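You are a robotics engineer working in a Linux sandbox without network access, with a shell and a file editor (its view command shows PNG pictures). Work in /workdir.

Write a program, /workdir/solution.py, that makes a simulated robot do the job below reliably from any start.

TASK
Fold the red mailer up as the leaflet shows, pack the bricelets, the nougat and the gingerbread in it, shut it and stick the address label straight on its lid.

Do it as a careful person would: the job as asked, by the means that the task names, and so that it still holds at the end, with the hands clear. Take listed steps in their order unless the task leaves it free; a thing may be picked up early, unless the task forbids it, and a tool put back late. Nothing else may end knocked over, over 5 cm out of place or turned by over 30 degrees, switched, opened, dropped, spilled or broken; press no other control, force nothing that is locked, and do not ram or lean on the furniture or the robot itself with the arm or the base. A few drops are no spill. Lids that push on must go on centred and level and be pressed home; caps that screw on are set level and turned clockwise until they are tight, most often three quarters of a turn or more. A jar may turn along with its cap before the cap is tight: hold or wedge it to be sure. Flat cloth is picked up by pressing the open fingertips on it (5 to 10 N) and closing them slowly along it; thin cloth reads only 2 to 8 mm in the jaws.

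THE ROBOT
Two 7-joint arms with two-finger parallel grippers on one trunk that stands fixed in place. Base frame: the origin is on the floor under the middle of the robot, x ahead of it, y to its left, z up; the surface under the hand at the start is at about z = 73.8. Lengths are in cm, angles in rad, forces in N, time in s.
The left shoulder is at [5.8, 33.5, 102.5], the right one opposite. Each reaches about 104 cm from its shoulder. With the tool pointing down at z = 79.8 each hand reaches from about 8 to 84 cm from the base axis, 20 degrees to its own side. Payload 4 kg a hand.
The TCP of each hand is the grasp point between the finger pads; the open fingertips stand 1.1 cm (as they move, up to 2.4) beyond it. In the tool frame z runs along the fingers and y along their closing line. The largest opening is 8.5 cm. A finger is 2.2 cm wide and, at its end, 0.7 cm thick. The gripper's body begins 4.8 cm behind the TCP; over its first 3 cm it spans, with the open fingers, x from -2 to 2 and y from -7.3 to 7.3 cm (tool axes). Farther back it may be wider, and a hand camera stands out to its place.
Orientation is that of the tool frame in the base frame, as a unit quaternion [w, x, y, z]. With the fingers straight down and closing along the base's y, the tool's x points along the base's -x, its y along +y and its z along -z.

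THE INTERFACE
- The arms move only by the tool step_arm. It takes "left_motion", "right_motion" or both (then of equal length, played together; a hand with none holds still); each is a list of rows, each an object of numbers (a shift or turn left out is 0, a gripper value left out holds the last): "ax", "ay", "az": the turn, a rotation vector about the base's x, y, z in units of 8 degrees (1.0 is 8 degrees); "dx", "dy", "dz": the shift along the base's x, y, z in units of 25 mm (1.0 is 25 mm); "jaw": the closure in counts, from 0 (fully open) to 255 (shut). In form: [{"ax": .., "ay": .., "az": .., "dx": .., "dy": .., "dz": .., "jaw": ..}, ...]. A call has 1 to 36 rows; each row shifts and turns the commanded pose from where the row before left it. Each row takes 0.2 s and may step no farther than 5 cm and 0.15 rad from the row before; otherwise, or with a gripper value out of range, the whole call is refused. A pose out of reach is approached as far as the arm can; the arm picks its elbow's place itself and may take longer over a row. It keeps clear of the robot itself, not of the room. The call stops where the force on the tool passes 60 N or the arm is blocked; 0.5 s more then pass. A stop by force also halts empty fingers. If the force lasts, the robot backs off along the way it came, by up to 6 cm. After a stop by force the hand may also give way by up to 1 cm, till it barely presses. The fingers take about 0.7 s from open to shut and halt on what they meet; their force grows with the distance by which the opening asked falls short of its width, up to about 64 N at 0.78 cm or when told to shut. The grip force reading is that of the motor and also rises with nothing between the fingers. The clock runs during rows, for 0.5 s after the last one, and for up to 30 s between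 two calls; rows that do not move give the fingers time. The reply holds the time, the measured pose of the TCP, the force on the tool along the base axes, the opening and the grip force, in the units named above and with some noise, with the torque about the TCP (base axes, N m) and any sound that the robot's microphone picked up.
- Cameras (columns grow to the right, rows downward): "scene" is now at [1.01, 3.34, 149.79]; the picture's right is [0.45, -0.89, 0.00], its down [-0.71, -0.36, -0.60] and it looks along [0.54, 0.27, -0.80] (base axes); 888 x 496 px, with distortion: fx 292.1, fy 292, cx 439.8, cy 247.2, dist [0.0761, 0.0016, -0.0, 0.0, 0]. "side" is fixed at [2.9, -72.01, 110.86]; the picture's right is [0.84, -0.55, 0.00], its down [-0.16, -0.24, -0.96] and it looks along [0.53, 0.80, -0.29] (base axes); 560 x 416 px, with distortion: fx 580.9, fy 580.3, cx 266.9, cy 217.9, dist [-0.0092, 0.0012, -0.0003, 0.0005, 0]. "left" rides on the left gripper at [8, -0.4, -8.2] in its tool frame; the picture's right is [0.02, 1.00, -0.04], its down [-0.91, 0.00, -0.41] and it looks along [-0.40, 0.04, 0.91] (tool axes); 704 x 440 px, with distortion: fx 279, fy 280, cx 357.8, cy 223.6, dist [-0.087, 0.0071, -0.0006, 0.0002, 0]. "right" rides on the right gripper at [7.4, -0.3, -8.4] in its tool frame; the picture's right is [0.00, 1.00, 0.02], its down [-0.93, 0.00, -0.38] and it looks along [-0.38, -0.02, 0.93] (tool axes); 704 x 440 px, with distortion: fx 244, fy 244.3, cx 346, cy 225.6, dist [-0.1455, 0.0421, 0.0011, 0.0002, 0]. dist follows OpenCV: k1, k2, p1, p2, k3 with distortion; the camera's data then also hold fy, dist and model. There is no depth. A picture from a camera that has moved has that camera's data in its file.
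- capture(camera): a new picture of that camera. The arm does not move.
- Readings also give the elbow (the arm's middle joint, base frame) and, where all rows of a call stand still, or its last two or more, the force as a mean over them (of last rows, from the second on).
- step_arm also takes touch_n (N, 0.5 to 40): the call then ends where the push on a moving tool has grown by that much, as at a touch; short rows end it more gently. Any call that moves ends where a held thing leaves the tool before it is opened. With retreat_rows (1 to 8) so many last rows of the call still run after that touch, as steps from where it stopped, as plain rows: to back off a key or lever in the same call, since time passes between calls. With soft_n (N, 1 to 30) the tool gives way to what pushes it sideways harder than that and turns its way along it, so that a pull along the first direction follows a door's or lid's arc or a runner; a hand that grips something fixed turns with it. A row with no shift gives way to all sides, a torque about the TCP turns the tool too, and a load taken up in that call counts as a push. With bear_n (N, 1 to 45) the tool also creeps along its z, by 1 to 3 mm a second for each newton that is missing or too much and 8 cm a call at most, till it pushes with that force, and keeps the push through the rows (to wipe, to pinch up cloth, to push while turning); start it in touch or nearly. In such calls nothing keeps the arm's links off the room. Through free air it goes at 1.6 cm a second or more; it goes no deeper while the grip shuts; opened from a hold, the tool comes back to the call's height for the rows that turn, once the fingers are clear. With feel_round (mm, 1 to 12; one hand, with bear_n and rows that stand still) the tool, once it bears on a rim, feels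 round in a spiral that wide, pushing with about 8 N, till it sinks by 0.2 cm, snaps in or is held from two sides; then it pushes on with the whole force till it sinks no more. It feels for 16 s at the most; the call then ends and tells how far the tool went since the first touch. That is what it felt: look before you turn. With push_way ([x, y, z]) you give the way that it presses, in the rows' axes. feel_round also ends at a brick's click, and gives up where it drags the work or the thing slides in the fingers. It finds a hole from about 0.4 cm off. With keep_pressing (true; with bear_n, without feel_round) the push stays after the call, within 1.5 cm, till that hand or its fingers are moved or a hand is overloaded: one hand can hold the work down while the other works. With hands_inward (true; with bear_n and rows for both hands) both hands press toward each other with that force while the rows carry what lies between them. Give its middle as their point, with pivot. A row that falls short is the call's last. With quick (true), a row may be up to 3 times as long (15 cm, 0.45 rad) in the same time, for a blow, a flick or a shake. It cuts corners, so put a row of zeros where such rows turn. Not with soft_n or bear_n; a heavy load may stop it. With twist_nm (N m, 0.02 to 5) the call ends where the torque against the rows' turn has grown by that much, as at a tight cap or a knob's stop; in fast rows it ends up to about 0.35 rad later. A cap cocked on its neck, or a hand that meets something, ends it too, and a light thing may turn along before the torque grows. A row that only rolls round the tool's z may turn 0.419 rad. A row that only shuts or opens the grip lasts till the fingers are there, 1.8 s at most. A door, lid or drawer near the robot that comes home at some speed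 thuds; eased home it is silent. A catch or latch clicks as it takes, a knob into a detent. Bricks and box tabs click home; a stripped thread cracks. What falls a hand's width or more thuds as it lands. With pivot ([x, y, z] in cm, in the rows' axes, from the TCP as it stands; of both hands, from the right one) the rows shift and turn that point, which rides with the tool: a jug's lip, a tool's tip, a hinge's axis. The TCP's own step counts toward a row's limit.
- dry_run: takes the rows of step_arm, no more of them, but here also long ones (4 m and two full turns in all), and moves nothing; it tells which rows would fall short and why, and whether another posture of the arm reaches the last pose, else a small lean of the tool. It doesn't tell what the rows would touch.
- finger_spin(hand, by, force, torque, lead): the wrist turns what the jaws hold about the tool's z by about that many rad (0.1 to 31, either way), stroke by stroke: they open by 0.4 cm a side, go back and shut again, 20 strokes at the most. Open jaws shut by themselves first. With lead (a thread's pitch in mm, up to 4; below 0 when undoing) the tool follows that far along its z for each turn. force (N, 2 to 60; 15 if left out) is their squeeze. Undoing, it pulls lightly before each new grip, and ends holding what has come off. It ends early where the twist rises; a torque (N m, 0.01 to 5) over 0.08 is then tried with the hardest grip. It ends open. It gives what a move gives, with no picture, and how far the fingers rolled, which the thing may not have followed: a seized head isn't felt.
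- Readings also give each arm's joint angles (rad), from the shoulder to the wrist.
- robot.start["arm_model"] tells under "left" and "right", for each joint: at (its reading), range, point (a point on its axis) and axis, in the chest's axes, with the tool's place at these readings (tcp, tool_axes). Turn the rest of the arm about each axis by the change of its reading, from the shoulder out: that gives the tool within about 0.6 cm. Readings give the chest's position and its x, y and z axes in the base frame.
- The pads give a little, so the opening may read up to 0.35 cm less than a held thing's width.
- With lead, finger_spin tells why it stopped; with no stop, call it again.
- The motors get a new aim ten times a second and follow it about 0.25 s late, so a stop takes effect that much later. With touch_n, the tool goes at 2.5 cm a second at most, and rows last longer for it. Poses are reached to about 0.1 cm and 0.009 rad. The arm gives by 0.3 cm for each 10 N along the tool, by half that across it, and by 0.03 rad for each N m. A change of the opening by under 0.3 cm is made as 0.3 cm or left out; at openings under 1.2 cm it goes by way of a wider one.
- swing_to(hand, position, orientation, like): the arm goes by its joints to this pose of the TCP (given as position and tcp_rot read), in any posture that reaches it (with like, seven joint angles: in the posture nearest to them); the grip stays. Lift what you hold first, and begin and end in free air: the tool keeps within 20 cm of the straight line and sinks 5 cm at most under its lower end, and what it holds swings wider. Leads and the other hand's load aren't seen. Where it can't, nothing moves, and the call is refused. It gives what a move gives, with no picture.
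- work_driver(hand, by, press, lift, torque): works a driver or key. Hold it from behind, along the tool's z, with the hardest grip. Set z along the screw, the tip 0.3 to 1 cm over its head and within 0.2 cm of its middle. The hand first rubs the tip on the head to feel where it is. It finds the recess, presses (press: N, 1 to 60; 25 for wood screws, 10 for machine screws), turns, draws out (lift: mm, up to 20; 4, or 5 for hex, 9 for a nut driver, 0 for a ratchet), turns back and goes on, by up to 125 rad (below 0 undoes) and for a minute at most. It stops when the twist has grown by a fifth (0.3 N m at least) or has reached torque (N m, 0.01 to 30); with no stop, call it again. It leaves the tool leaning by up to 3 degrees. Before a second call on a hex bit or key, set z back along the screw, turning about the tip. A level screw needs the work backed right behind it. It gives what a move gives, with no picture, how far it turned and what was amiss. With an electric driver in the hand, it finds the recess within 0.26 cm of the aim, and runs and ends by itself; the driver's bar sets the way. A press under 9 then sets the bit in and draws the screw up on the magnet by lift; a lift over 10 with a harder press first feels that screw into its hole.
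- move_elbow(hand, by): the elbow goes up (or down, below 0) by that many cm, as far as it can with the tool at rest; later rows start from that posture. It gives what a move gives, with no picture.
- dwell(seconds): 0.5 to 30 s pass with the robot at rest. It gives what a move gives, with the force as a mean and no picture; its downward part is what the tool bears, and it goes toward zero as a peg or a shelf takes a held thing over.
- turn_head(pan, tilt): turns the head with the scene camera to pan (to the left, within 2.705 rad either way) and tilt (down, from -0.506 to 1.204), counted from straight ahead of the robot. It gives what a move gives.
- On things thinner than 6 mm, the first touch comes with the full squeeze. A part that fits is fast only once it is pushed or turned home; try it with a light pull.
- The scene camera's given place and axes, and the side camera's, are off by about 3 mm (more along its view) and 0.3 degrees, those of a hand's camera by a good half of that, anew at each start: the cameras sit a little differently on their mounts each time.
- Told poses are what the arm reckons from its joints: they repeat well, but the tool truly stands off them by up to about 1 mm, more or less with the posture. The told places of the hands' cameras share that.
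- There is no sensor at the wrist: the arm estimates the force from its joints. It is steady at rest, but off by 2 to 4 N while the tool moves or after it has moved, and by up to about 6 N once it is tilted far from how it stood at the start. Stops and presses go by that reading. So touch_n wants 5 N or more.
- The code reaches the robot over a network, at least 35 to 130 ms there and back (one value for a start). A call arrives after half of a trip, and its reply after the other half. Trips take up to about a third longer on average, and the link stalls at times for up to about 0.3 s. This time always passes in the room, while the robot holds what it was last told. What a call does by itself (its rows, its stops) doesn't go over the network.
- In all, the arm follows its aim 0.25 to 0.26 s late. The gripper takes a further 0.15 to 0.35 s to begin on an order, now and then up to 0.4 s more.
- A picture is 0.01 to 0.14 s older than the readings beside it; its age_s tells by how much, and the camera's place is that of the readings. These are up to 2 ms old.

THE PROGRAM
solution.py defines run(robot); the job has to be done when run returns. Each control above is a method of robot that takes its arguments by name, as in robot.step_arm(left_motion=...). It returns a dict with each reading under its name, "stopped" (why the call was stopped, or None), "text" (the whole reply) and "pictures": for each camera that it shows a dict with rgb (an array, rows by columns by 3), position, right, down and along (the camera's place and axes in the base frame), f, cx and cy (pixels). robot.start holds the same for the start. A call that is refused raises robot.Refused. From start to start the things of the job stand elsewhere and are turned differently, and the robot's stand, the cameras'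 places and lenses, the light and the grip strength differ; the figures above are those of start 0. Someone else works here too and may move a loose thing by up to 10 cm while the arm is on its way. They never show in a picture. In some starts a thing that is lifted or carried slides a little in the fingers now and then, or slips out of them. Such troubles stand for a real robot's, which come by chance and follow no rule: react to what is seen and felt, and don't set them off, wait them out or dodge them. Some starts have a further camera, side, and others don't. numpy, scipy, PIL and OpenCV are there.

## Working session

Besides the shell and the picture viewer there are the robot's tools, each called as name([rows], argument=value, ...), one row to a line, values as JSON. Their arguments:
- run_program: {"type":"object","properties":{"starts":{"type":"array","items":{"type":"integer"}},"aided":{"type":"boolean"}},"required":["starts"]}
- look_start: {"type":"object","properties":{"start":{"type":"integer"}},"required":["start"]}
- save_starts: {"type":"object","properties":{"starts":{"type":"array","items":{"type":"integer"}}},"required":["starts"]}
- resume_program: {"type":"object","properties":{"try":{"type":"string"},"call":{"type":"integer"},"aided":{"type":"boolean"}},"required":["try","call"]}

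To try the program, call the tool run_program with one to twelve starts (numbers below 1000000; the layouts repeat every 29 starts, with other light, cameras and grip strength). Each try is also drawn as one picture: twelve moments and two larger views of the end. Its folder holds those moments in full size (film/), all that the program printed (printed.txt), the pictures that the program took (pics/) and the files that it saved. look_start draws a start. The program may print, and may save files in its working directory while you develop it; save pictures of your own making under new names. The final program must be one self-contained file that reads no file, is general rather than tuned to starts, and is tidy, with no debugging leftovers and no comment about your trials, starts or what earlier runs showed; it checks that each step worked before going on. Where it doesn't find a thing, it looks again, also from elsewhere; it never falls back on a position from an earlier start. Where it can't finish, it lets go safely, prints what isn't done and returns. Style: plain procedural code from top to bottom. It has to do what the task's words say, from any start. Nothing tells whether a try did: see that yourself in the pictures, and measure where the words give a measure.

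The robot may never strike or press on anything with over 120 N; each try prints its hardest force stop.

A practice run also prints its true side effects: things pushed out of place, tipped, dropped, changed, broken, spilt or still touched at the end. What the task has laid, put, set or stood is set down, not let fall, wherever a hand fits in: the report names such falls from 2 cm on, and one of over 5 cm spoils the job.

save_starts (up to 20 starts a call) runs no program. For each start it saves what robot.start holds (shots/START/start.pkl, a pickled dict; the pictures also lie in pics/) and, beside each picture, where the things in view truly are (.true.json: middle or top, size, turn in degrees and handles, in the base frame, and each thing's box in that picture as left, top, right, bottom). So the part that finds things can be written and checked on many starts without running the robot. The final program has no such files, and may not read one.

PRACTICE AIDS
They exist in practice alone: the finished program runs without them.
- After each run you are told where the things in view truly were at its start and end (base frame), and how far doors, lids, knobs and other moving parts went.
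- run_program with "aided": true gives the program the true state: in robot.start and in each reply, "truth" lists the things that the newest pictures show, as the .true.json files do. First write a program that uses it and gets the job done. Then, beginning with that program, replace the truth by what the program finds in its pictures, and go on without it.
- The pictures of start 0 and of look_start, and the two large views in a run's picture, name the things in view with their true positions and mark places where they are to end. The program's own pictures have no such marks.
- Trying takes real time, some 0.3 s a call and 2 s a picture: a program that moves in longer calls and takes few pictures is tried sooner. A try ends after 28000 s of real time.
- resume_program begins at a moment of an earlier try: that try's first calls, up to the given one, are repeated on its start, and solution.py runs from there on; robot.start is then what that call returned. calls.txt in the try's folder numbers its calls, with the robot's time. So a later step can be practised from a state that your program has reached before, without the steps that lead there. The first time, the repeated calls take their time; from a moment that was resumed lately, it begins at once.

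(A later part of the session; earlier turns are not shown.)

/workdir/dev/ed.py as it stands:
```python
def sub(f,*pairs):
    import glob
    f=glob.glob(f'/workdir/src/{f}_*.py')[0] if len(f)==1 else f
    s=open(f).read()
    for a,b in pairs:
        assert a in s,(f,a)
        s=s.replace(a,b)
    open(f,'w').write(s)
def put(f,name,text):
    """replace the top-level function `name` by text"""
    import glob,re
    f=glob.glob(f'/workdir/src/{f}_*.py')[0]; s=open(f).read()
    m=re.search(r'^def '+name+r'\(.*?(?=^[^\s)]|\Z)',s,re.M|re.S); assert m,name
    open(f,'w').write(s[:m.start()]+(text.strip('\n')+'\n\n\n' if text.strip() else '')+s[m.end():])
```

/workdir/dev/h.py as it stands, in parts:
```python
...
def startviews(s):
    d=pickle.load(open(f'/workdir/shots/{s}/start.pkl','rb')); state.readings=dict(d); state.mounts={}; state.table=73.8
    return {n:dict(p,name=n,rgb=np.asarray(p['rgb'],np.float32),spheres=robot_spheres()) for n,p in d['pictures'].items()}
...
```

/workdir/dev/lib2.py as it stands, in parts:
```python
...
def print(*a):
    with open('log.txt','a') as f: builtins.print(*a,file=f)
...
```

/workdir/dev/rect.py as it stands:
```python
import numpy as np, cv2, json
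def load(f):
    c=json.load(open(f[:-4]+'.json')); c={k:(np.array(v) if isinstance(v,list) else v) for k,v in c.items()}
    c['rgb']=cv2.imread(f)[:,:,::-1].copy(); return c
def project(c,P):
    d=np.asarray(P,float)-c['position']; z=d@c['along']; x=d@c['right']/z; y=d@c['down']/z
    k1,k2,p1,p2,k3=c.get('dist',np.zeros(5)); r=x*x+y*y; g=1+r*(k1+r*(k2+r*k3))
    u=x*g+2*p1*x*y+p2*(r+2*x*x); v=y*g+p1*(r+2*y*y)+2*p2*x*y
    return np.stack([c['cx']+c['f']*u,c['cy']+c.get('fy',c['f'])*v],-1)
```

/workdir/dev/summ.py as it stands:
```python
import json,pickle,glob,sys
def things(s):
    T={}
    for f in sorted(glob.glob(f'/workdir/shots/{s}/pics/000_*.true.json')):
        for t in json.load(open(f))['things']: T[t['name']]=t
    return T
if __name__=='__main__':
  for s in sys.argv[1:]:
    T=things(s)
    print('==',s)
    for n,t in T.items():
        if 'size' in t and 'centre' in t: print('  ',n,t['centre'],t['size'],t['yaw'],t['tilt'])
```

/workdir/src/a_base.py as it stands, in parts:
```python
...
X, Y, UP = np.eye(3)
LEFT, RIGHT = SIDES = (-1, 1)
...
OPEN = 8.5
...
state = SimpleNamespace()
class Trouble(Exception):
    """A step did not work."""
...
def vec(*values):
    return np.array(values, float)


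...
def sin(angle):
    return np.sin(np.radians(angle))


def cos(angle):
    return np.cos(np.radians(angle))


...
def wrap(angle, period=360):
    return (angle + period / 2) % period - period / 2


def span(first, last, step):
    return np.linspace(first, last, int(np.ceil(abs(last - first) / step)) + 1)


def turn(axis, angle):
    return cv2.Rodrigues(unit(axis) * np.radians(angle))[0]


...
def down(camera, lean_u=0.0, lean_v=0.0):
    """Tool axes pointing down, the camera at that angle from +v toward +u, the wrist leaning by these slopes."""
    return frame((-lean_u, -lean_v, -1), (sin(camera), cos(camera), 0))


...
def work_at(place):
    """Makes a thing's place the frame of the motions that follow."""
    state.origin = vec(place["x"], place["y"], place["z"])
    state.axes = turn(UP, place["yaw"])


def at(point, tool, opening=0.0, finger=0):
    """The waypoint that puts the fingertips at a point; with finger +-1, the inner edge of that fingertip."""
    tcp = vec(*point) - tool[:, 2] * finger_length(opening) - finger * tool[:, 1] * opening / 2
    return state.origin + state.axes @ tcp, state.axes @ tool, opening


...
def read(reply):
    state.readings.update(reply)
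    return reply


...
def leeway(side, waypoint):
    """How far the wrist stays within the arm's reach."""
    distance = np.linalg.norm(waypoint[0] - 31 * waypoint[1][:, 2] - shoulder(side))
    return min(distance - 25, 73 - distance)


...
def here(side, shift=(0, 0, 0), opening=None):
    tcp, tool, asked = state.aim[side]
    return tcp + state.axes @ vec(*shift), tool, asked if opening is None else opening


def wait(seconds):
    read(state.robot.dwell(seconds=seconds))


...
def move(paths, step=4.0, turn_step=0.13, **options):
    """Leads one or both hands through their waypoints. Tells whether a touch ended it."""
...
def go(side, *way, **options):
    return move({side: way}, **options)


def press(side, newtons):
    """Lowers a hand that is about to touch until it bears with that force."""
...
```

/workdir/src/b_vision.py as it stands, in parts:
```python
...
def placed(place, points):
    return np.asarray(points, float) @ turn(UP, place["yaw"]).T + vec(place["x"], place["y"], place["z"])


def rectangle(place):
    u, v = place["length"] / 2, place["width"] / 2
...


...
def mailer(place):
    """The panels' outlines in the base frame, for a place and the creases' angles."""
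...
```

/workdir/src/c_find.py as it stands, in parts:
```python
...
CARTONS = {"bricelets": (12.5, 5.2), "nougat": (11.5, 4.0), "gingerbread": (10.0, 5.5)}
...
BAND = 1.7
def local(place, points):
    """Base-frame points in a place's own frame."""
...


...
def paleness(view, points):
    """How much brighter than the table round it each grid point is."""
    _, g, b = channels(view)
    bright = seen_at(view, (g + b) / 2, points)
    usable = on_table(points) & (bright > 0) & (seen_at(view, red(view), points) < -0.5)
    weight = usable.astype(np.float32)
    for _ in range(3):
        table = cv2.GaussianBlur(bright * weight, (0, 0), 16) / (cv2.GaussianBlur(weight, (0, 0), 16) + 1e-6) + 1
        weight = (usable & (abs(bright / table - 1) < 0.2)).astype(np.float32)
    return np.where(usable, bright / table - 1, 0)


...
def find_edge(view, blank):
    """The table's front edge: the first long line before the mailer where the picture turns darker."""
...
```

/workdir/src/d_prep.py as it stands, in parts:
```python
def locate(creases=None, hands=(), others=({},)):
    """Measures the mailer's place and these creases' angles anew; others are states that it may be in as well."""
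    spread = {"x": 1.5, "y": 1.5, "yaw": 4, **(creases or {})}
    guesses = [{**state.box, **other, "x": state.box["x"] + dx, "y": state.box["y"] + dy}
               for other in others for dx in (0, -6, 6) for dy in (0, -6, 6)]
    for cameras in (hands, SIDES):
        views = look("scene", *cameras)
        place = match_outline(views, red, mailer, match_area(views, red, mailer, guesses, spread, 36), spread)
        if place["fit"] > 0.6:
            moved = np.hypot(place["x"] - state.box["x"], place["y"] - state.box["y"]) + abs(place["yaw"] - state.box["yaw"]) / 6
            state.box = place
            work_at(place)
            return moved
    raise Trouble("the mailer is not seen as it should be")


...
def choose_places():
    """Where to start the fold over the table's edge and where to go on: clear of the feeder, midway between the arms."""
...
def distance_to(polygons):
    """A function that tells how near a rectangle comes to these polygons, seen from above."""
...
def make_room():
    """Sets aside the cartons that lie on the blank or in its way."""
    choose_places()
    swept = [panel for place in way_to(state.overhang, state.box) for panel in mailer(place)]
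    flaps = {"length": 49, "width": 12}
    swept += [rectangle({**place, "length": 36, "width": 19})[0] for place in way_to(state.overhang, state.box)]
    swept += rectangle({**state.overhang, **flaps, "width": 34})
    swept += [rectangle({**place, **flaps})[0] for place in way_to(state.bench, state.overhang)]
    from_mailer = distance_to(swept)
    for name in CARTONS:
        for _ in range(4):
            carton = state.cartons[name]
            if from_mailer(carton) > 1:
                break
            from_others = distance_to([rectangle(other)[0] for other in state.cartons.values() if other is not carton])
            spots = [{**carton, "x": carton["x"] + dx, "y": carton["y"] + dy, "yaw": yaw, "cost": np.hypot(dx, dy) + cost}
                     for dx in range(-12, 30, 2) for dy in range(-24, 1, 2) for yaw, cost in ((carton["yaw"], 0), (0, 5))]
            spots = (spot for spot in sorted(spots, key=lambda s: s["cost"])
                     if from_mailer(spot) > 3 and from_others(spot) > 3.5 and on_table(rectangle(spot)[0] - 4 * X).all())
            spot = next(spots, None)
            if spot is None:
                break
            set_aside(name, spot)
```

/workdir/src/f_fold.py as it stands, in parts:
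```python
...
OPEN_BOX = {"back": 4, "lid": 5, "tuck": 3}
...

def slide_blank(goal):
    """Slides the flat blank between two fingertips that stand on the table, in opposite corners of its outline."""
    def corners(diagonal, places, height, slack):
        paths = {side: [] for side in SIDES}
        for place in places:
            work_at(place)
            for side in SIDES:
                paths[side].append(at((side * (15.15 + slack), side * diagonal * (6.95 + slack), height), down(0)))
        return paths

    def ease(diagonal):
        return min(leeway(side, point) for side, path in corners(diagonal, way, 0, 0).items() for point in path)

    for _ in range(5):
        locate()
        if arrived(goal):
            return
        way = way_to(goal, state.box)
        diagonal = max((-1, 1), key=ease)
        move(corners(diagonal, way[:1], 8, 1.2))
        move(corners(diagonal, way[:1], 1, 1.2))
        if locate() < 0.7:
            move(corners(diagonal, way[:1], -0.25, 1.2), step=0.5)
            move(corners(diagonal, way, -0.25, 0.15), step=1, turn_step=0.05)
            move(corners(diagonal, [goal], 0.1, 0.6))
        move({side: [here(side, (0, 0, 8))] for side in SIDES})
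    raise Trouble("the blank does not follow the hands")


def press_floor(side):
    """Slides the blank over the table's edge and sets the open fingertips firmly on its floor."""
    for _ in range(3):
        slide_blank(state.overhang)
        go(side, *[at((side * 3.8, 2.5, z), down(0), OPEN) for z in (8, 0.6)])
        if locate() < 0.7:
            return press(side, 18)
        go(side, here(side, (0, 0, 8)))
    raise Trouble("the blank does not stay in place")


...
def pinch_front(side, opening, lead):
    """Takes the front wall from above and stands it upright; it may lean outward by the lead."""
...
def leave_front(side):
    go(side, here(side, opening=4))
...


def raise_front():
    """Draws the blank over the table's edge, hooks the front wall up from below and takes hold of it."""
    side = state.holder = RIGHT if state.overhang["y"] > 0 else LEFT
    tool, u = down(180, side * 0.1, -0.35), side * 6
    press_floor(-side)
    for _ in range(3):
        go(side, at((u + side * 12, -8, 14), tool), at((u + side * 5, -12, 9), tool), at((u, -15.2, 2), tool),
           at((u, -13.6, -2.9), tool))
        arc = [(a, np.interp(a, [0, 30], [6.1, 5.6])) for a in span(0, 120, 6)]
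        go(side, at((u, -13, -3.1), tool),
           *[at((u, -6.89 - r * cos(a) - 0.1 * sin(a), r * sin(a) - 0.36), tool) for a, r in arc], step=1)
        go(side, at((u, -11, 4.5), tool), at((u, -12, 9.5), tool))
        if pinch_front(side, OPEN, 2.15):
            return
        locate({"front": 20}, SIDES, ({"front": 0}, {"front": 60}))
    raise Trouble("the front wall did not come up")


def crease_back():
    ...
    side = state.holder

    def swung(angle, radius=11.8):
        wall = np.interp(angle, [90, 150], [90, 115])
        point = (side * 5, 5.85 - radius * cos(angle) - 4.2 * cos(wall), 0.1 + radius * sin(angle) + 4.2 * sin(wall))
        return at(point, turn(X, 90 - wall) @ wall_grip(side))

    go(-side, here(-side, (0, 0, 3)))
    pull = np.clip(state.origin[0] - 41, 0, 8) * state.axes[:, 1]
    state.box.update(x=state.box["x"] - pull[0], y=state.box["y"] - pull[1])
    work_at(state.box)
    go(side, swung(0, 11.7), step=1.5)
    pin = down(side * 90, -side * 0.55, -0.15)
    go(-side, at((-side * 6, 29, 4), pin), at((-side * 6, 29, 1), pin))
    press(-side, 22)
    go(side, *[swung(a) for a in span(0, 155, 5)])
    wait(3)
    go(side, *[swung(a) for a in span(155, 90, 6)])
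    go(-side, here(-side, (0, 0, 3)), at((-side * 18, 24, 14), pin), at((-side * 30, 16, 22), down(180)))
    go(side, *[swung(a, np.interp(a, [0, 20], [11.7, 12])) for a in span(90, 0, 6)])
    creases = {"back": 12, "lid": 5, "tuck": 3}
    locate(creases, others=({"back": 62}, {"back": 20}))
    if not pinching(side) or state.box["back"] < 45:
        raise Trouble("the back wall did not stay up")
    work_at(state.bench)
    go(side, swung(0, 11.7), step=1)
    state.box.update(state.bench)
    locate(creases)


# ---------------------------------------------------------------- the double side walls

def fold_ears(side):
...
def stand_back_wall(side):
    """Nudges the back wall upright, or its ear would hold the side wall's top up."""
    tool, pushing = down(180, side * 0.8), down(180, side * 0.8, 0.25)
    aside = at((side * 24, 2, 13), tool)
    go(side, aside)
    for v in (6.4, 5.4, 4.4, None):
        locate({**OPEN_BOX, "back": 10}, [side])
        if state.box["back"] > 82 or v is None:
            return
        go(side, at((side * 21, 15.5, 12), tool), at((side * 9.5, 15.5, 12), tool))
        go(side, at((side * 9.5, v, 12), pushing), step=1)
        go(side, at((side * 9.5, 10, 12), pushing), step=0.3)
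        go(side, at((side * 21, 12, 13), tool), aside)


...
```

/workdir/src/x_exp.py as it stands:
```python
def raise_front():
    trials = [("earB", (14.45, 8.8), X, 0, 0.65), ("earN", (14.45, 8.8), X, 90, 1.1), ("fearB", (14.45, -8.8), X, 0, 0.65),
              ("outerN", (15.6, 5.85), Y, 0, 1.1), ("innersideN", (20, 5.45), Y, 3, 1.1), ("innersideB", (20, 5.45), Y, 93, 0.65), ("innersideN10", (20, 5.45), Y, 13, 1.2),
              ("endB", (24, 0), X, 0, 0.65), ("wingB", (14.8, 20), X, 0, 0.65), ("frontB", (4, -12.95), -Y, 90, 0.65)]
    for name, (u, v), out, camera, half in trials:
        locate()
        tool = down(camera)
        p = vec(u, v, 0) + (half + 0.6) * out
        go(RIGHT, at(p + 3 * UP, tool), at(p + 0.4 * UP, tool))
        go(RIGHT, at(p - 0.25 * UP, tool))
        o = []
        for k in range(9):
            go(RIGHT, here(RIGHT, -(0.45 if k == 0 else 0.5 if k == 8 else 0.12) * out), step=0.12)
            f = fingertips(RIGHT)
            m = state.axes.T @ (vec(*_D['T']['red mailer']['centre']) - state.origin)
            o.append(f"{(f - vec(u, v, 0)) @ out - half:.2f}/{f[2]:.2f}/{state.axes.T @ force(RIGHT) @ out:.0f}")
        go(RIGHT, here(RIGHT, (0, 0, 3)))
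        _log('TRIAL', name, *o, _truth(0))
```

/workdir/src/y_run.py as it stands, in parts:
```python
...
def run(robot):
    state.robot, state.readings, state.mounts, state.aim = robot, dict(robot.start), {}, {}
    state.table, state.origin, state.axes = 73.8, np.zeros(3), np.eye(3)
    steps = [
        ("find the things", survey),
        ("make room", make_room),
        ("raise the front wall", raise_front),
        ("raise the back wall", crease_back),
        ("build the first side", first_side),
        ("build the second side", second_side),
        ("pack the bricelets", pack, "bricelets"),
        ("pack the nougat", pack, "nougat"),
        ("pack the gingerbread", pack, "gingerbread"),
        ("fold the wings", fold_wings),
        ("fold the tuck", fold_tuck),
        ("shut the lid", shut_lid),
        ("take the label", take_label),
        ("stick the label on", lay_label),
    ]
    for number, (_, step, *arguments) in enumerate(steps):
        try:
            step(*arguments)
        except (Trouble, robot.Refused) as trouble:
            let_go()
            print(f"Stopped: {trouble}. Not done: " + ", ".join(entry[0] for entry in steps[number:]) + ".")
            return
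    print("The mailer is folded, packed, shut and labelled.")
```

```bash
cd /workdir
rm src/x_exp.py; python3 - <<'E'
import sys; sys.path.insert(0,'dev')
from ed import *
put('d','way_to','''
def next_push(box):
    """Where the next push takes the blank toward the table's edge, and the point and outward direction that each hand pushes at."""
    u, v, _ = local(state.overhang, placed(box, (0, 0, 0)))
    yaw = wrap(box["yaw"] - state.overhang["yaw"])
    spots = {side: (vec(side * 15.9, 5.85, 0), Y) for side in SIDES}
    if v > 1 and abs(yaw) < 3 * v:
        u, v, yaw = u + v * sin(yaw / 2), 0, 0
    elif v > 1 and yaw > 0:
        u, v = u + v * sin(yaw) / cos(yaw), 0
    elif abs(yaw) > 4:
        spots = {side: (vec(side * 14.45, -7.6 if side * yaw > 0 else 9.6, 0), side * X) for side in SIDES}
        pivot = np.clip(np.clip(u / sin(yaw), *(v - vec(6.5, -1)) / (1 - cos(yaw))), -4, 16)
        u, v, yaw = u - pivot * sin(yaw), v - pivot * (1 - cos(yaw)), 0
    else:
        return None, None
    return dict(zip("xyz", placed(state.overhang, (u, v, 0))), yaw=state.overhang["yaw"] + yaw), spots


def way_to(goal, start):
    """Places on the arc from one place to another."""
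    yaw, shift = wrap(goal["yaw"] - start["yaw"]) + 1e-6, local(start, placed(goal, (0, 0, 0)))
    return [dict(zip("xyz", placed(start, turn(UP, (f - 1) * yaw / 2) @ shift * sin(f * yaw / 2) / sin(yaw / 2))),
                 yaw=start["yaw"] + f * yaw) for f in span(0, 1, 0.1)]
''')
sub('d',('''    swept = [panel for place in way_to(state.overhang, state.box) for panel in mailer(place)]
''','''    way = [state.box]
    while goal := next_push(way[-1])[0]:
        way += way_to(goal, way[-1])
    way += way_to(state.overhang, way[-1])
    swept = [panel for place in way for panel in mailer(place)]
'''),('''"length": 36, "width": 19})[0] for place in way_to(state.overhang, state.box)]''','''"length": 36, "width": 20})[0] for place in way]'''))
put('f','arrived','')
put('f','slide_blank','''
def slide_blank():
    """Pushes the flat blank by its edges, with the fingertips' narrow sides, until it lies square over the table's edge."""
    def pushing(places, height, away):
        paths = {side: [] for side in SIDES}
        for place in places:
            work_at(place)
            for side, (point, outward) in spots.items():
                paths[side].append(at(point + (1.1 + away) * outward + height * UP, down(-90 * outward[0])))
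        return paths

    for _ in range(8):
        goal, spots = next_push(state.box)
        if goal is None:
            return
        way = way_to(goal, state.box)
        move(pushing(way[:1], 9, 0.8))
        move(pushing(way[:1], 1, 0.8))
        if locate() < 0.6:
            move(pushing(way[:1], -0.25, 0.8), step=0.5)
            move(pushing(way, -0.25, -0.15), step=0.4)
            move(pushing(way[-1:], 0.3, 0.6), step=0.5)
        move({side: [here(side, (0, 0, 9))] for side in SIDES})
        locate(others=[{}] + way[2::2])
    raise Trouble("the blank does not follow the hands")
''')
sub('f',('''    for _ in range(3):
        slide_blank(state.overhang)
''','''    locate()
    for _ in range(3):
        slide_blank()
'''),
('''    pull = np.clip(state.origin[0] - 41, 0, 8) * state.axes[:, 1]
    state.box.update(x=state.box["x"] - pull[0], y=state.box["y"] - pull[1])
    work_at(state.box)
    go(side, swung(0, 11.7), step=1.5)
''','''    pull = np.clip(state.overhang["x"] - 41, 0, 8)
    state.box.update(zip("xyz", placed(state.overhang, (0, -pull, 0))), yaw=state.overhang["yaw"])
    work_at(state.box)
    go(side, swung(0, 11.7), step=1)
'''),
('''def press_floor(side):
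    """Slides the blank over the table's edge and sets the open fingertips firmly on its floor."""''','''def press_floor():
    """Slides the blank over the table's edge and sets the nearer hand's open fingertips firmly on its floor."""'''),
('''        slide_blank()
''','''        slide_blank()
        side = LEFT if state.box["y"] > 0 else RIGHT
'''),
('''            return press(side, 18)
''','''            press(side, 18)
            return side
'''),
('''    side = state.holder = RIGHT if state.overhang["y"] > 0 else LEFT
''','''    side = state.holder = -press_floor()
'''),('''    press_floor(-side)
''',''))
sub('c',('''    guesses = [{**state.box, **other, "x": state.box["x"] + dx, "y": state.box["y"] + dy}
               for other in others for dx in (0, -6, 6) for dy in (0, -6, 6)]''','''    guesses = [{**box, "x": box["x"] + dx, "y": box["y"] + dy}
               for box in ({**state.box, **other} for other in others) for dx in (0, -6, 6) for dy in (0, -6, 6)]'''))
E
cat > /tmp/t1.py <<'E'
exec(open('/workdir/dev/h.py').read())
for s in range(12):
    V=startviews(s); T=things(s); m=T['red mailer']; state.table=m['centre'][2]-0.1
    state.box=dict(zip('xyz',m['centre']),yaw=m['yaw'])
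    state.edge=find_edge(V['scene'],state.box)
    def P(t): return dict(zip('xyz',t['centre']),yaw=t['yaw'],length=t['size'][0],width=t['size'][1])
    L=P(T['address label']); state.label=dict(L,**dict(zip('xyz',placed(L,(0,-BAND/2,0)))))
    state.cartons={n:P(T[n]) for n in CARTONS if n in T}
    choose_places(); F=P(T['label feeder']); dF=distance_to(rectangle(F)+rectangle(L))
    way=[state.box]; o=[]
    while True:
        g,sp=next_push(way[-1])
        if not g: break
        w=way_to(g,way[-1]); way+=w
        p,out=sp[LEFT]; dims=(10.8,4) if out[1] else (4,10.8)
        hd=min(dF(dict(zip('xyz',placed(q,p+1.9*out)),yaw=q['yaw'],length=dims[0],width=dims[1])) for q in w)
        lw=[]
        for q in w:
            work_at(q); lw+=[leeway(k,at(pp+1.5*oo,down(0))) for k,(pp,oo) in sp.items()]
        o.append(f"{'pull' if out[1] else 'turn'}->{local(state.overhang,placed(g,(0,0,0)))[:2].round(1)} hand {hd:.1f} lee {min(lw):.0f}")
    fd=min(dF(dict(q,length=48.5,width=10.6)) for q in way)
    deep=max(local(state.edge,np.vstack(mailer(q)))[:,1].max() for q in way)
    print(s,f"d {local(state.edge,m['centre'])[1]:.1f} yaw {wrap(m['yaw']-state.edge['yaw']):.0f} flap-feeder {fd:.1f} deep {deep:.1f}",*o)
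print(T['label feeder']['size'], [k for k in T if 'mailer' not in k])
E
python3 /tmp/t1.py
```

```text
0 d 15.1 yaw 0 flap-feeder 0.5 deep 46.4 pull->[-6.7 -0. ] hand 1.5 lee 11
1 d 14.2 yaw 8 flap-feeder 3.2 deep 45.9 pull->[-7.2 -0. ] hand 2.7 lee 13Traceback (most recent call last):
  File "<stdin>", line 92, in <module>
  File "/workdir/dev/ed.py", line 6, in sub
    assert a in s,(f,a)
           ^^^^^^
AssertionError: ('/workdir/src/c_find.py', '    guesses = [{**state.box, **other, "x": state.box["x"] + dx, "y": state.box["y"] + dy}\n               for other in others for dx in (0, -6, 6) for dy in (0, -6, 6)]')
Traceback (most recent call last):
  File "/tmp/t1.py", line 9, in <module>
    choose_places(); F=P(T['label feeder']); dF=distance_to(rectangle(F)+rectangle(L))
                         ~^^^^^^^^^^^^^^^^
KeyError: 'label feeder'
```

```bash
cd /workdir && python3 - <<'E'
import sys; sys.path.insert(0,'dev')
from ed import *
sub('d',('''    guesses = [{**state.box, **other, "x": state.box["x"] + dx, "y": state.box["y"] + dy}
               for other in others for dx in (0, -6, 6) for dy in (0, -6, 6)]''','''    guesses = [{**box, "x": box["x"] + dx, "y": box["y"] + dy}
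               for box in ({**state.box, **other} for other in others) for dx in (0, -6, 6) for dy in (0, -6, 6)]'''))
from summ import things
print({k:(v['size'],v['centre']) for k,v in things(0).items() if 'mailer' not in k})
E
sed -i "s/F=P(T\['label feeder'\])/F=dict(P(things(0)['label feeder']),yaw=L['yaw'],**dict(zip('xyz',placed(L,(0,3.8,0)))))/; \$d" /tmp/t1.py; python3 /tmp/t1.py
```

```text
{'bricelets': ([12.5, 5.2, 1.7], [34.7, -22.1, 74.6]), 'nougat': ([11.0, 3.8, 1.6], [46.8, -25.9, 74.6]), 'gingerbread': ([9.5, 5.2, 1.6], [57.8, -21.2, 74.6]), 'address label': ([10.0, 9.1, 0.0], [48.0, 40.5, 81.3]), 'label feeder': ([12.0, 11.8, 7.5], [51.4, 42.2, 77.5])}
0 d 15.1 yaw 0 flap-feeder 0.5 deep 46.4 pull->[-6.7 -0. ] hand 1.5 lee 11
1 d 14.2 yaw 8 flap-feeder 3.2 deep 45.9 pull->[-7.2 -0. ] hand 2.7 lee 13
2 d 12.4 yaw -25 flap-feeder 9.4 deep 44.5 turn->[3.4 4.3] hand 15.6 lee 17 pull->[ 3.4 -0. ] hand 11.5 lee 18
3 d 14.6 yaw 10 flap-feeder 8.7 deep 46.4 pull->[0.3 0. ] hand 9.7 lee 15
4 d 15.4 yaw -25 flap-feeder 4.3 deep 46.8 turn->[0.5 6.5] hand 9.3 lee 13 pull->[0.5 0. ] hand 8.8 lee 12
5 d 12.9 yaw 22 flap-feeder 7.0 deep 44.1 pull->[-1.  0.] hand 5.3 lee 12 turn->[0.  0.2] hand 6.8 lee 11
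6 d 12.9 yaw 2 flap-feeder 4.4 deep 44.2 pull->[-1. -0.] hand 7.0 lee 10
7 d 14.9 yaw -28 flap-feeder 4.6 deep 46.2 turn->[-0.   5.9] hand 10.2 lee 11 pull->[0. 0.] hand 9.0 lee 13
8 d 13.9 yaw 6 flap-feeder 7.6 deep 45.5 pull->[2.7 0. ] hand 10.8 lee 16
9 d 17.1 yaw 32 flap-feeder 4.9 deep 47.0 pull->[ 3.8 -0. ] hand 4.5 lee 4 turn->[ 0.4 -1. ] hand 9.5 lee 12
10 d 11.6 yaw -44 flap-feeder 0.5 deep 40.4 turn->[ 0.  -0.2] hand 0.0 lee 11
11 d 12.7 yaw 45 flap-feeder 7.6 deep 39.6 pull->[ 3.2 -0. ] hand 9.5 lee 7 turn->[ 0.8 -1. ] hand 10.5 lee 3
```

```bash
cd /workdir && python3 - <<'E'
import sys; sys.path.insert(0,'dev')
from ed import *
put('f','raise_front','''
def hook_front(side, angle):
    """Gets a fingertip under the front wall at that angle, creases the wall past upright and takes hold of it."""
    tool, u = down(180, side * 0.1, -0.35), side * 6
    below = [at((u, -13.6, -2.9), tool), at((u, -13, -3.1), tool)] if angle == 0 else []
    arc = [(a, np.interp(a, [0, 30], [6.1, 5.6])) for a in span(angle, 120, 6)]
    go(side, at((u + side * 12, -8, 14), tool), at((u + side * 5, -14, 9), tool), at((u, -15.2, 2), tool), *below)
    go(side, *[at((u, -6.89 - r * cos(a) - 0.1 * sin(a), r * sin(a) - 0.36), tool) for a, r in arc], step=1)
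    go(side, at((u, -11, 4.5), tool), at((u, -12, 9.5), tool))
    return pinch_front(side, OPEN, 2.15)


def raise_front():
    side = state.holder = -press_floor()
    for _ in range(3):
        if hook_front(side, 0):
            return
        locate({"front": 20}, SIDES, ({"front": 0}, {"front": 60}))
    raise Trouble("the front wall did not come up")
''')
sub('f',('''    go(side, *[swung(a) for a in span(0, 155, 5)])
    wait(3)
    go(side, *[swung(a) for a in span(155, 90, 6)])
''','''    go(side, *[swung(a) for a in span(0, 150, 6)])
    go(side, *[swung(a) for a in span(150, 90, 8)])
'''),('''state.box["back"] < 45''','''state.box["back"] < 40'''),('({"back": 62}, {"back": 20})','({"back": 56}, {"back": 20})'),
('''# ---------------------------------------------------------------- the double side walls
''','''def set_back():
    """Presses the back wall nearly flat onto the floor, so that it springs back no farther than upright."""
    side = state.holder

    def pushing(angle):
        radius = np.interp(angle, [60, 90, 120], [13, 12, 6.3])
        lean = np.interp(angle, [125, 145], [0.8, 0.2])
        point = (side * np.interp(angle, [90, 145], [9.5, 4.5]), 6.95 + radius * cos(angle), 0.2 + radius * sin(angle))
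        return at(point, down(180, side * lean, 0.2))

    pin, tool = down(180, -side * 0.25), down(180, side * 0.8)
    go(-side, at((-side * 22, 1, 8), pin), at((-side * 20.5, 1, 0.6), pin))
    press(-side, 18)
    leave_front(side)
    go(side, at((side * 21, -3, 13), tool), at((side * 21, 17, 9), tool), pushing(state.box["back"] - 17))
    go(side, *[pushing(a) for a in span(state.box["back"] - 17, 161, 6)], step=1.5)
    wait(3)
    go(side, *[pushing(a) for a in span(161, 70, 5)], step=1.5)
    go(side, at((side * 21, 11, 12), tool), at((side * 21, -3, 13), tool))
    for _ in range(3):
        locate({**OPEN_BOX, "front": 8, "back": 8}, [side], ({"front": 42, "back": 90}, {"front": 42, "back": 60}))
        if hook_front(side, 20):
            return go(-side, here(-side, (0, 0, 8)))
    raise Trouble("the front wall could not be taken again")


# ---------------------------------------------------------------- the double side walls
'''),
('''down(-90 * outward[0])))''','''down(-90 * outward[0], -0.07 * outward[0])))'''),
('''    for v in (6.4, 5.4, 4.4, None):''','''    for v in (6.4, 5.4, None):'''),('''state.box["back"] > 82 or v is None''','''state.box["back"] > 86 or v is None'''))
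sub('y',('''        ("build the first side"''','''        ("set the back wall upright", set_back),
        ("build the first side"'''))
E
dev/mk
```

```text
(no output)
```

run_program(starts=[0,2,10,11], aided=true)

```text
start 0: the program ran to its end; ended at 589 s after 301 calls; force stops 0; side effects: gp wafers broken; gp ginger broken; picture: runs/041_start0/film.png
truly, at the start (base frame, cm): red mailer middle [41.3, 10.6, 73.9], turned -86.0 degrees; bricelets middle [34.7, -22.1, 74.6], turned -73.0 degrees; red mailer inside top [41.7, 10.7, 74.0], turned -86.0 degrees; nougat middle [46.8, -25.9, 74.6], turned 56.0 degrees; gingerbread middle [57.8, -21.2, 74.6], turned 56.0 degrees; address label middle [48.0, 40.5, 81.3], turned -64.0 degrees; red mailer left back ear middle [49.8, 22.9, 73.9], turned to 0.0 degrees (shut 90.0, open 0.0); red mailer left outer wall middle [40.4, 23.6, 73.9], turned to -0.0 degrees (shut 90.0, open 0.0); red mailer left wall top middle [40.2, 27.4, 73.9], turned to 0.0 degrees (shut 90.0, open 0.0); red mailer left lid wing middle [59.4, 23.1, 73.9], turned to 0.0 degrees (shut 90.0, open 0.0); red mailer left inner wall middle [40.0, 31.1, 73.9], turned to 0.0 degrees (shut 90.0, open 0.0); label feeder middle [51.4, 42.2, 77.5], turned -64.0 degrees; red mailer back wall middle [50.7, 11.2, 73.9], turned to -0.0 degrees (shut 90.0, open 0.0); red mailer right inner wall middle [42.6, -9.9, 73.9], turned to 0.0 degrees (shut 90.0, open 0.0); red mailer lid middle [60.0, 11.8, 73.9], turned to 0.0 degrees (shut 90.0, open 0.0); red mailer right wall top middle [42.4, -6.1, 73.9], turned to 0.0 degrees (shut 90.0, open 0.0)
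truly, at the end (base frame, cm): red mailer middle [54.8, 3.9, 73.9], turned -89.0 degrees; bricelets middle [54.7, 4.0, 74.8], turned 92.0 degrees; red mailer inside top [55.2, 4.0, 74.0], turned -89.0 degrees; nougat middle [54.7, 3.9, 76.5], turned 91.0 degrees; gingerbread middle [54.8, 4.0, 78.1], turned 91.0 degrees; address label middle [48.0, 40.5, 81.3], turned -64.0 degrees; red mailer right lid wing middle [59.4, -4.1, 87.1], turned to 97.5 degrees (shut 90.0, open 0.0); red mailer right wall top middle [55.0, -5.2, 81.1], turned to 80.6 degrees (shut 90.0, open 0.0); red mailer left lid wing middle [59.0, 12.2, 87.1], turned to 96.5 degrees (shut 90.0, open 0.0); red mailer right outer wall middle [55.0, -5.4, 77.5], turned to 89.6 degrees (shut 90.0, open 0.0); red mailer right inner wall middle [55.0, -4.9, 77.6], turned to 98.7 degrees (shut 90.0, open 0.0); red mailer right back ear middle [58.6, -5.1, 77.6], turned to 89.5 degrees (shut 90.0, open 0.0); red mailer right front ear middle [51.3, -5.2, 77.6], turned to 89.5 degrees (shut 90.0, open 0.0); red mailer left wall top middle [54.6, 13.1, 81.1], turned to 82.2 degrees (shut 90.0, open 0.0); label feeder middle [51.4, 42.2, 77.5], turned -64.0 degrees; red mailer left outer wall middle [54.6, 13.3, 77.5], turned to 89.6 degrees (shut 90.0, open 0.0)
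truly, parts that move: red mailer left back ear turns from 90 (shut) to 0 (open) degrees: 0 at the start, -28.5 to 146.5 on the way, 89.5 at the end; red mailer left outer wall turns from 90 (shut) to 0 (open) degrees: -0 at the start, -0.6 to 90.3 on the way, 89.6 at the end; red mailer left wall top turns from 90 (shut) to 0 (open) degrees: 0 at the start, -0.1 to 100.1 on the way, 82.2 at the end; red mailer left lid wing turns from 90 (shut) to 0 (open) degrees: 0 at the start, 0 to 168.2 on the way, 96.5 at the end; red mailer left inner wall turns from 90 (shut) to 0 (open) degrees: 0 at the start, 0 to 103 on the way, 97.2 at the end; red mailer back wall turns from 90 (shut) to 0 (open) degrees: -0 at the start, -0 to 154.3 on the way, 83.6 at the end; red mailer right inner wall turns from 90 (shut) to 0 (open) degrees: 0 at the start, 0 to 106.4 on the way, 98.7 at the end; red mailer lid turns from 90 (shut) to 0 (open) degrees: 0 at the start, -11.7 to 7.1 on the way, 1.5 at the end
The right hand could not be lifted clear: a pose is out of reach
Stopped: a pose is out of reach. Not done: fold the tuck, shut the lid, take the label, stick the label on.

start 2: the program ran to its end; ended at 161 s after 89 calls; force stops 0; side effects: gp box hangs over the edge; picture: runs/041_start2/film.png
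truly, at the start (base frame, cm): red mailer middle [49.1, -9.3, 75.0], turned -109.0 degrees; bricelets middle [42.6, -31.4, 76.0], turned 1.0 degrees; red mailer inside top [49.5, -9.4, 75.1], turned -109.0 degrees; nougat middle [59.8, -35.7, 75.7], turned 103.0 degrees; gingerbread middle [70.1, -37.6, 75.7], turned -128.0 degrees; address label middle [47.0, 33.5, 82.4], turned -98.0 degrees; red mailer right inner wall middle [42.4, -28.8, 75.0], turned to -0.1 degrees (shut 90.0, open 0.0); red mailer left front ear middle [44.1, 4.8, 75.0], turned to -0.0 degrees (shut 90.0, open 0.0); red mailer right wall top middle [43.7, -25.2, 75.0], turned to -0.1 degrees (shut 90.0, open 0.0); red mailer right outer wall middle [44.9, -21.6, 75.0], turned to 0.1 degrees (shut 90.0, open 0.0); red mailer left wall top middle [54.5, 6.6, 75.0], turned to -0.0 degrees (shut 90.0, open 0.0); red mailer left inner wall middle [55.7, 10.1, 75.0], turned to -0.0 degrees (shut 90.0, open 0.0); red mailer left outer wall middle [53.3, 2.9, 75.0], turned to 0.0 degrees (shut 90.0, open 0.0); red mailer right back ear middle [54.1, -23.4, 75.0], turned to 0.0 degrees (shut 90.0, open 0.0); red mailer right front ear middle [36.5, -17.4, 75.0], turned to 0.0 degrees (shut 90.0, open 0.0); red mailer front wall middle [40.2, -6.3, 75.0], turned to 0.0 degrees (shut 90.0, open 0.0)
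truly, at the end (base frame, cm): red mailer middle [40.9, -4.9, 75.0], turned -84.0 degrees; bricelets middle [52.6, -49.4, 75.8], turned 1.0 degrees; red mailer inside top [41.3, -4.9, 75.1], turned -84.0 degrees; nougat middle [53.2, -39.4, 75.7], turned 180.0 degrees; gingerbread middle [70.1, -37.6, 75.7], turned -128.0 degrees; address label middle [47.0, 33.5, 82.4], turned -98.0 degrees; red mailer front wall middle [33.2, -5.7, 78.0], turned to 58.5 degrees (shut 90.0, open 0.0); red mailer left front ear middle [32.1, 6.0, 77.9], turned to -0.0 degrees (shut 90.0, open 0.0); red mailer tuck flap middle [68.6, -2.1, 75.0], turned to 0.2 degrees (shut 90.0, open 0.0); red mailer right lid wing middle [60.8, -14.2, 75.0], turned to 0.2 degrees (shut 90.0, open 0.0); red mailer left outer wall middle [39.6, 8.0, 75.0], turned to 0.0 degrees (shut 90.0, open 0.0); red mailer lid middle [59.6, -3.0, 75.0], turned to -0.3 degrees (shut 90.0, open 0.0); red mailer left wall top middle [39.2, 11.8, 75.0], turned to -0.0 degrees (shut 90.0, open 0.0); red mailer right front ear middle [34.5, -17.3, 77.9], turned to -0.0 degrees (shut 90.0, open 0.0); red mailer left inner wall middle [38.8, 15.5, 75.0], turned to -0.0 degrees (shut 90.0, open 0.0); red mailer left back ear middle [48.9, 7.7, 75.0], turned to 0.1 degrees (shut 90.0, open 0.0)
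truly, parts that move: red mailer right inner wall turns from 90 (shut) to 0 (open) degrees: -0.1 at the start, -0.1 to -0 on the way, -0 at the end; red mailer left front ear turns from 90 (shut) to 0 (open) degrees: -0 at the start, -0 to -0 on the way, -0 at the end; red mailer right wall top turns from 90 (shut) to 0 (open) degrees: -0.1 at the start, -0.1 to 0 on the way, 0 at the end; red mailer right outer wall turns from 90 (shut) to 0 (open) degrees: 0.1 at the start, -0 to 0.2 on the way, 0.2 at the end; red mailer left wall top turns from 90 (shut) to 0 (open) degrees: -0 at the start, -0 to -0 on the way, -0 at the end; red mailer left inner wall turns from 90 (shut) to 0 (open) degrees: -0 at the start, -0 to -0 on the way, -0 at the end; red mailer left outer wall turns from 90 (shut) to 0 (open) degrees: 0 at the start, 0 to 0.1 on the way, 0 at the end; red mailer right back ear turns from 90 (shut) to 0 (open) degrees: 0 at the start, 0 to 0.2 on the way, 0.2 at the end
Stopped: the hand finds nothing to press on. Not done: raise the back wall, set the back wall upright, build the first side, build the second side, pack the bricelets, pack the nougat, pack the gingerbread, fold the wings, fold the tuck, shut the lid, take the label, stick the label on.

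start 10: the program ran to its end; ended at 283 s after 155 calls; force stops 0; side effects: none; picture: runs/041_start10/film.png
truly, at the start (base frame, cm): red mailer middle [56.7, 8.4, 74.5], turned -131.0 degrees; bricelets middle [54.4, -37.7, 75.2], turned 90.0 degrees; red mailer inside top [57.0, 8.1, 74.6], turned -131.0 degrees; nougat middle [63.3, -31.8, 75.2], turned -96.0 degrees; gingerbread middle [76.5, -34.7, 75.2], turned 111.0 degrees; address label middle [57.1, 36.8, 81.9], turned -88.0 degrees; red mailer front wall middle [49.5, 14.5, 74.5], turned to 0.0 degrees (shut 90.0, open 0.0); red mailer left front ear middle [57.3, 23.3, 74.5], turned to -0.0 degrees (shut 90.0, open 0.0); red mailer left outer wall middle [65.1, 18.2, 74.5], turned to -0.0 degrees (shut 90.0, open 0.0); red mailer right front ear middle [42.0, 5.6, 74.5], turned to -0.0 degrees (shut 90.0, open 0.0); red mailer left wall top middle [67.6, 21.1, 74.5], turned to 0.0 degrees (shut 90.0, open 0.0); red mailer right outer wall middle [48.2, -1.4, 74.5], turned to -0.0 degrees (shut 90.0, open 0.0); red mailer back wall middle [63.8, 2.2, 74.5], turned to -0.0 degrees (shut 90.0, open 0.0); label feeder middle [60.9, 36.9, 78.1], turned -88.0 degrees; red mailer left inner wall middle [70.1, 23.9, 74.5], turned to 0.0 degrees (shut 90.0, open 0.0); red mailer left back ear middle [71.3, 11.1, 74.5], turned to 0.0 degrees (shut 90.0, open 0.0)
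truly, at the end (base frame, cm): red mailer middle [58.7, -0.1, 74.5], turned -85.0 degrees; bricelets middle [54.4, -37.7, 75.2], turned 90.0 degrees; red mailer inside top [59.1, 0.0, 74.6], turned -85.0 degrees; nougat middle [63.3, -31.8, 75.2], turned -96.0 degrees; gingerbread middle [76.5, -34.7, 75.2], turned 111.0 degrees; address label middle [57.1, 36.8, 81.9], turned -88.0 degrees; red mailer left lid wing middle [65.3, 11.7, 87.4], turned to 1.4 degrees (shut 90.0, open 0.0); red mailer front wall middle [50.4, -0.7, 77.0], turned to 44.5 degrees (shut 90.0, open 0.0); red mailer tuck flap middle [67.3, 0.6, 96.3], turned to -0.0 degrees (shut 90.0, open 0.0); red mailer right front ear middle [51.4, -12.4, 77.0], turned to 1.4 degrees (shut 90.0, open 0.0); red mailer lid middle [66.2, 0.5, 87.3], turned to 1.0 degrees (shut 90.0, open 0.0); red mailer right lid wing middle [67.1, -10.7, 87.4], turned to 0.1 degrees (shut 90.0, open 0.0); red mailer left front ear middle [51.5, 9.0, 78.7], turned to 79.6 degrees (shut 90.0, open 0.0); red mailer left back ear middle [61.7, 9.9, 78.3], turned to 77.8 degrees (shut 90.0, open 0.0); red mailer back wall middle [65.1, 0.5, 78.1], turned to 82.3 degrees (shut 90.0, open 0.0); red mailer right outer wall middle [59.8, -13.0, 74.5], turned to 0.1 degrees (shut 90.0, open 0.0)
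truly, parts that move: red mailer front wall turns from 90 (shut) to 0 (open) degrees: 0 at the start, -34.9 to 113 on the way, 44.5 at the end; red mailer left front ear turns from 90 (shut) to 0 (open) degrees: -0 at the start, -0 to 142.9 on the way, 79.6 at the end; red mailer left outer wall turns from 90 (shut) to 0 (open) degrees: -0 at the start, -0.7 to 0.3 on the way, 0 at the end; red mailer right front ear turns from 90 (shut) to 0 (open) degrees: -0 at the start, -0 to 1.4 on the way, 1.4 at the end; red mailer left wall top turns from 90 (shut) to 0 (open) degrees: 0 at the start, -0.3 to 0.4 on the way, 0.3 at the end; red mailer right outer wall turns from 90 (shut) to 0 (open) degrees: -0 at the start, -4.2 to 1.9 on the way, 0.1 at the end; red mailer back wall turns from 90 (shut) to 0 (open) degrees: -0 at the start, -1.8 to 152.4 on the way, 82.3 at the end; red mailer left inner wall turns from 90 (shut) to 0 (open) degrees: 0 at the start, 0 to 0.5 on the way, 0.5 at the end
Stopped: the side flap did not come up. Not done: build the first side, build the second side, pack the bricelets, pack the nougat, pack the gingerbread, fold the wings, fold the tuck, shut the lid, take the label, stick the label on.

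start 11: the program ran to its end; ended at 149 s after 78 calls; force stops 0; side effects: none; picture: runs/041_start11/film.png
truly, at the start (base frame, cm): red mailer middle [40.8, 0.8, 73.3], turned -42.0 degrees; bricelets middle [37.3, -37.5, 74.1], turned -167.0 degrees; red mailer inside top [41.1, 1.1, 73.4], turned -42.0 degrees; nougat middle [47.5, -32.9, 74.0], turned -87.0 degrees; gingerbread middle [58.5, -29.9, 74.0], turned 169.0 degrees; address label middle [38.3, 37.5, 80.7], turned -69.0 degrees; red mailer back wall middle [47.2, 7.8, 73.3], turned to -0.0 degrees (shut 90.0, open 0.0); red mailer lid middle [53.5, 14.7, 73.3], turned to 0.0 degrees (shut 90.0, open 0.0); red mailer right lid wing middle [61.8, 7.2, 73.3], turned to 0.0 degrees (shut 90.0, open 0.0); red mailer right back ear middle [55.8, -0.2, 73.3], turned to 0.0 degrees (shut 90.0, open 0.0); red mailer tuck flap middle [59.6, 21.4, 73.3], turned to -0.0 degrees (shut 90.0, open 0.0); red mailer right outer wall middle [50.4, -7.9, 73.3], turned to -0.0 degrees (shut 90.0, open 0.0); red mailer left lid wing middle [45.2, 22.3, 73.3], turned to 0.0 degrees (shut 90.0, open 0.0); red mailer left back ear middle [38.4, 15.6, 73.3], turned to 0.0 degrees (shut 90.0, open 0.0); red mailer right wall top middle [53.3, -10.5, 73.3], turned to 0.0 degrees (shut 90.0, open 0.0); red mailer right inner wall middle [56.0, -13.0, 73.3], turned to 0.0 degrees (shut 90.0, open 0.0)
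truly, at the end (base frame, cm): red mailer middle [36.3, 0.0, 73.3], turned -87.0 degrees; bricelets middle [37.3, -37.5, 74.1], turned -167.0 degrees; red mailer inside top [36.7, 0.0, 73.4], turned -87.0 degrees; nougat middle [51.0, -42.3, 74.0], turned -86.0 degrees; gingerbread middle [58.5, -29.9, 74.0], turned 169.0 degrees; address label middle [38.3, 37.5, 80.7], turned -69.0 degrees; red mailer front wall middle [28.5, -0.4, 76.3], turned to 57.1 degrees (shut 90.0, open 0.0); red mailer left front ear middle [27.9, 11.3, 76.2], turned to -0.0 degrees (shut 90.0, open 0.0); red mailer tuck flap middle [64.1, 1.5, 73.3], turned to 0.1 degrees (shut 90.0, open 0.0); red mailer right lid wing middle [55.7, -10.2, 73.3], turned to 0.0 degrees (shut 90.0, open 0.0); red mailer left outer wall middle [35.6, 12.9, 73.3], turned to -0.0 degrees (shut 90.0, open 0.0); red mailer lid middle [55.1, 1.0, 73.3], turned to -0.2 degrees (shut 90.0, open 0.0); mailer leaflet middle [86.0, 2.4, 86.5], turned -87.0 degrees; red mailer left wall top middle [35.4, 16.8, 73.3], turned to 0.0 degrees (shut 90.0, open 0.0); red mailer right front ear middle [29.2, -12.1, 76.2], turned to -0.0 degrees (shut 90.0, open 0.0); red mailer left inner wall middle [35.2, 20.5, 73.3], turned to -0.0 degrees (shut 90.0, open 0.0)
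truly, parts that move: red mailer back wall turns from 90 (shut) to 0 (open) degrees: -0 at the start, -0 to 0.5 on the way, 0.1 at the end; red mailer lid turns from 90 (shut) to 0 (open) degrees: 0 at the start, -0.3 to 0 on the way, -0.2 at the end; red mailer right lid wing turns from 90 (shut) to 0 (open) degrees: 0 at the start, 0 to 0 on the way, 0 at the end; red mailer right back ear turns from 90 (shut) to 0 (open) degrees: 0 at the start, 0 to 0 on the way, 0 at the end; red mailer tuck flap turns from 90 (shut) to 0 (open) degrees: -0 at the start, -0 to 0.1 on the way, 0.1 at the end; red mailer right outer wall turns from 90 (shut) to 0 (open) degrees: -0 at the start, -0 to -0 on the way, 0 at the end; red mailer left lid wing turns from 90 (shut) to 0 (open) degrees: 0 at the start, 0 to 0.2 on the way, 0.2 at the end; red mailer left back ear turns from 90 (shut) to 0 (open) degrees: 0 at the start, 0 to 0.2 on the way, 0.2 at the end
Stopped: the hand finds nothing to press on. Not done: raise the back wall, set the back wall upright, build the first side, build the second side, pack the bricelets, pack the nougat, pack the gingerbread, fold the wings, fold the tuck, shut the lid, take the label, stick the label on.
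```

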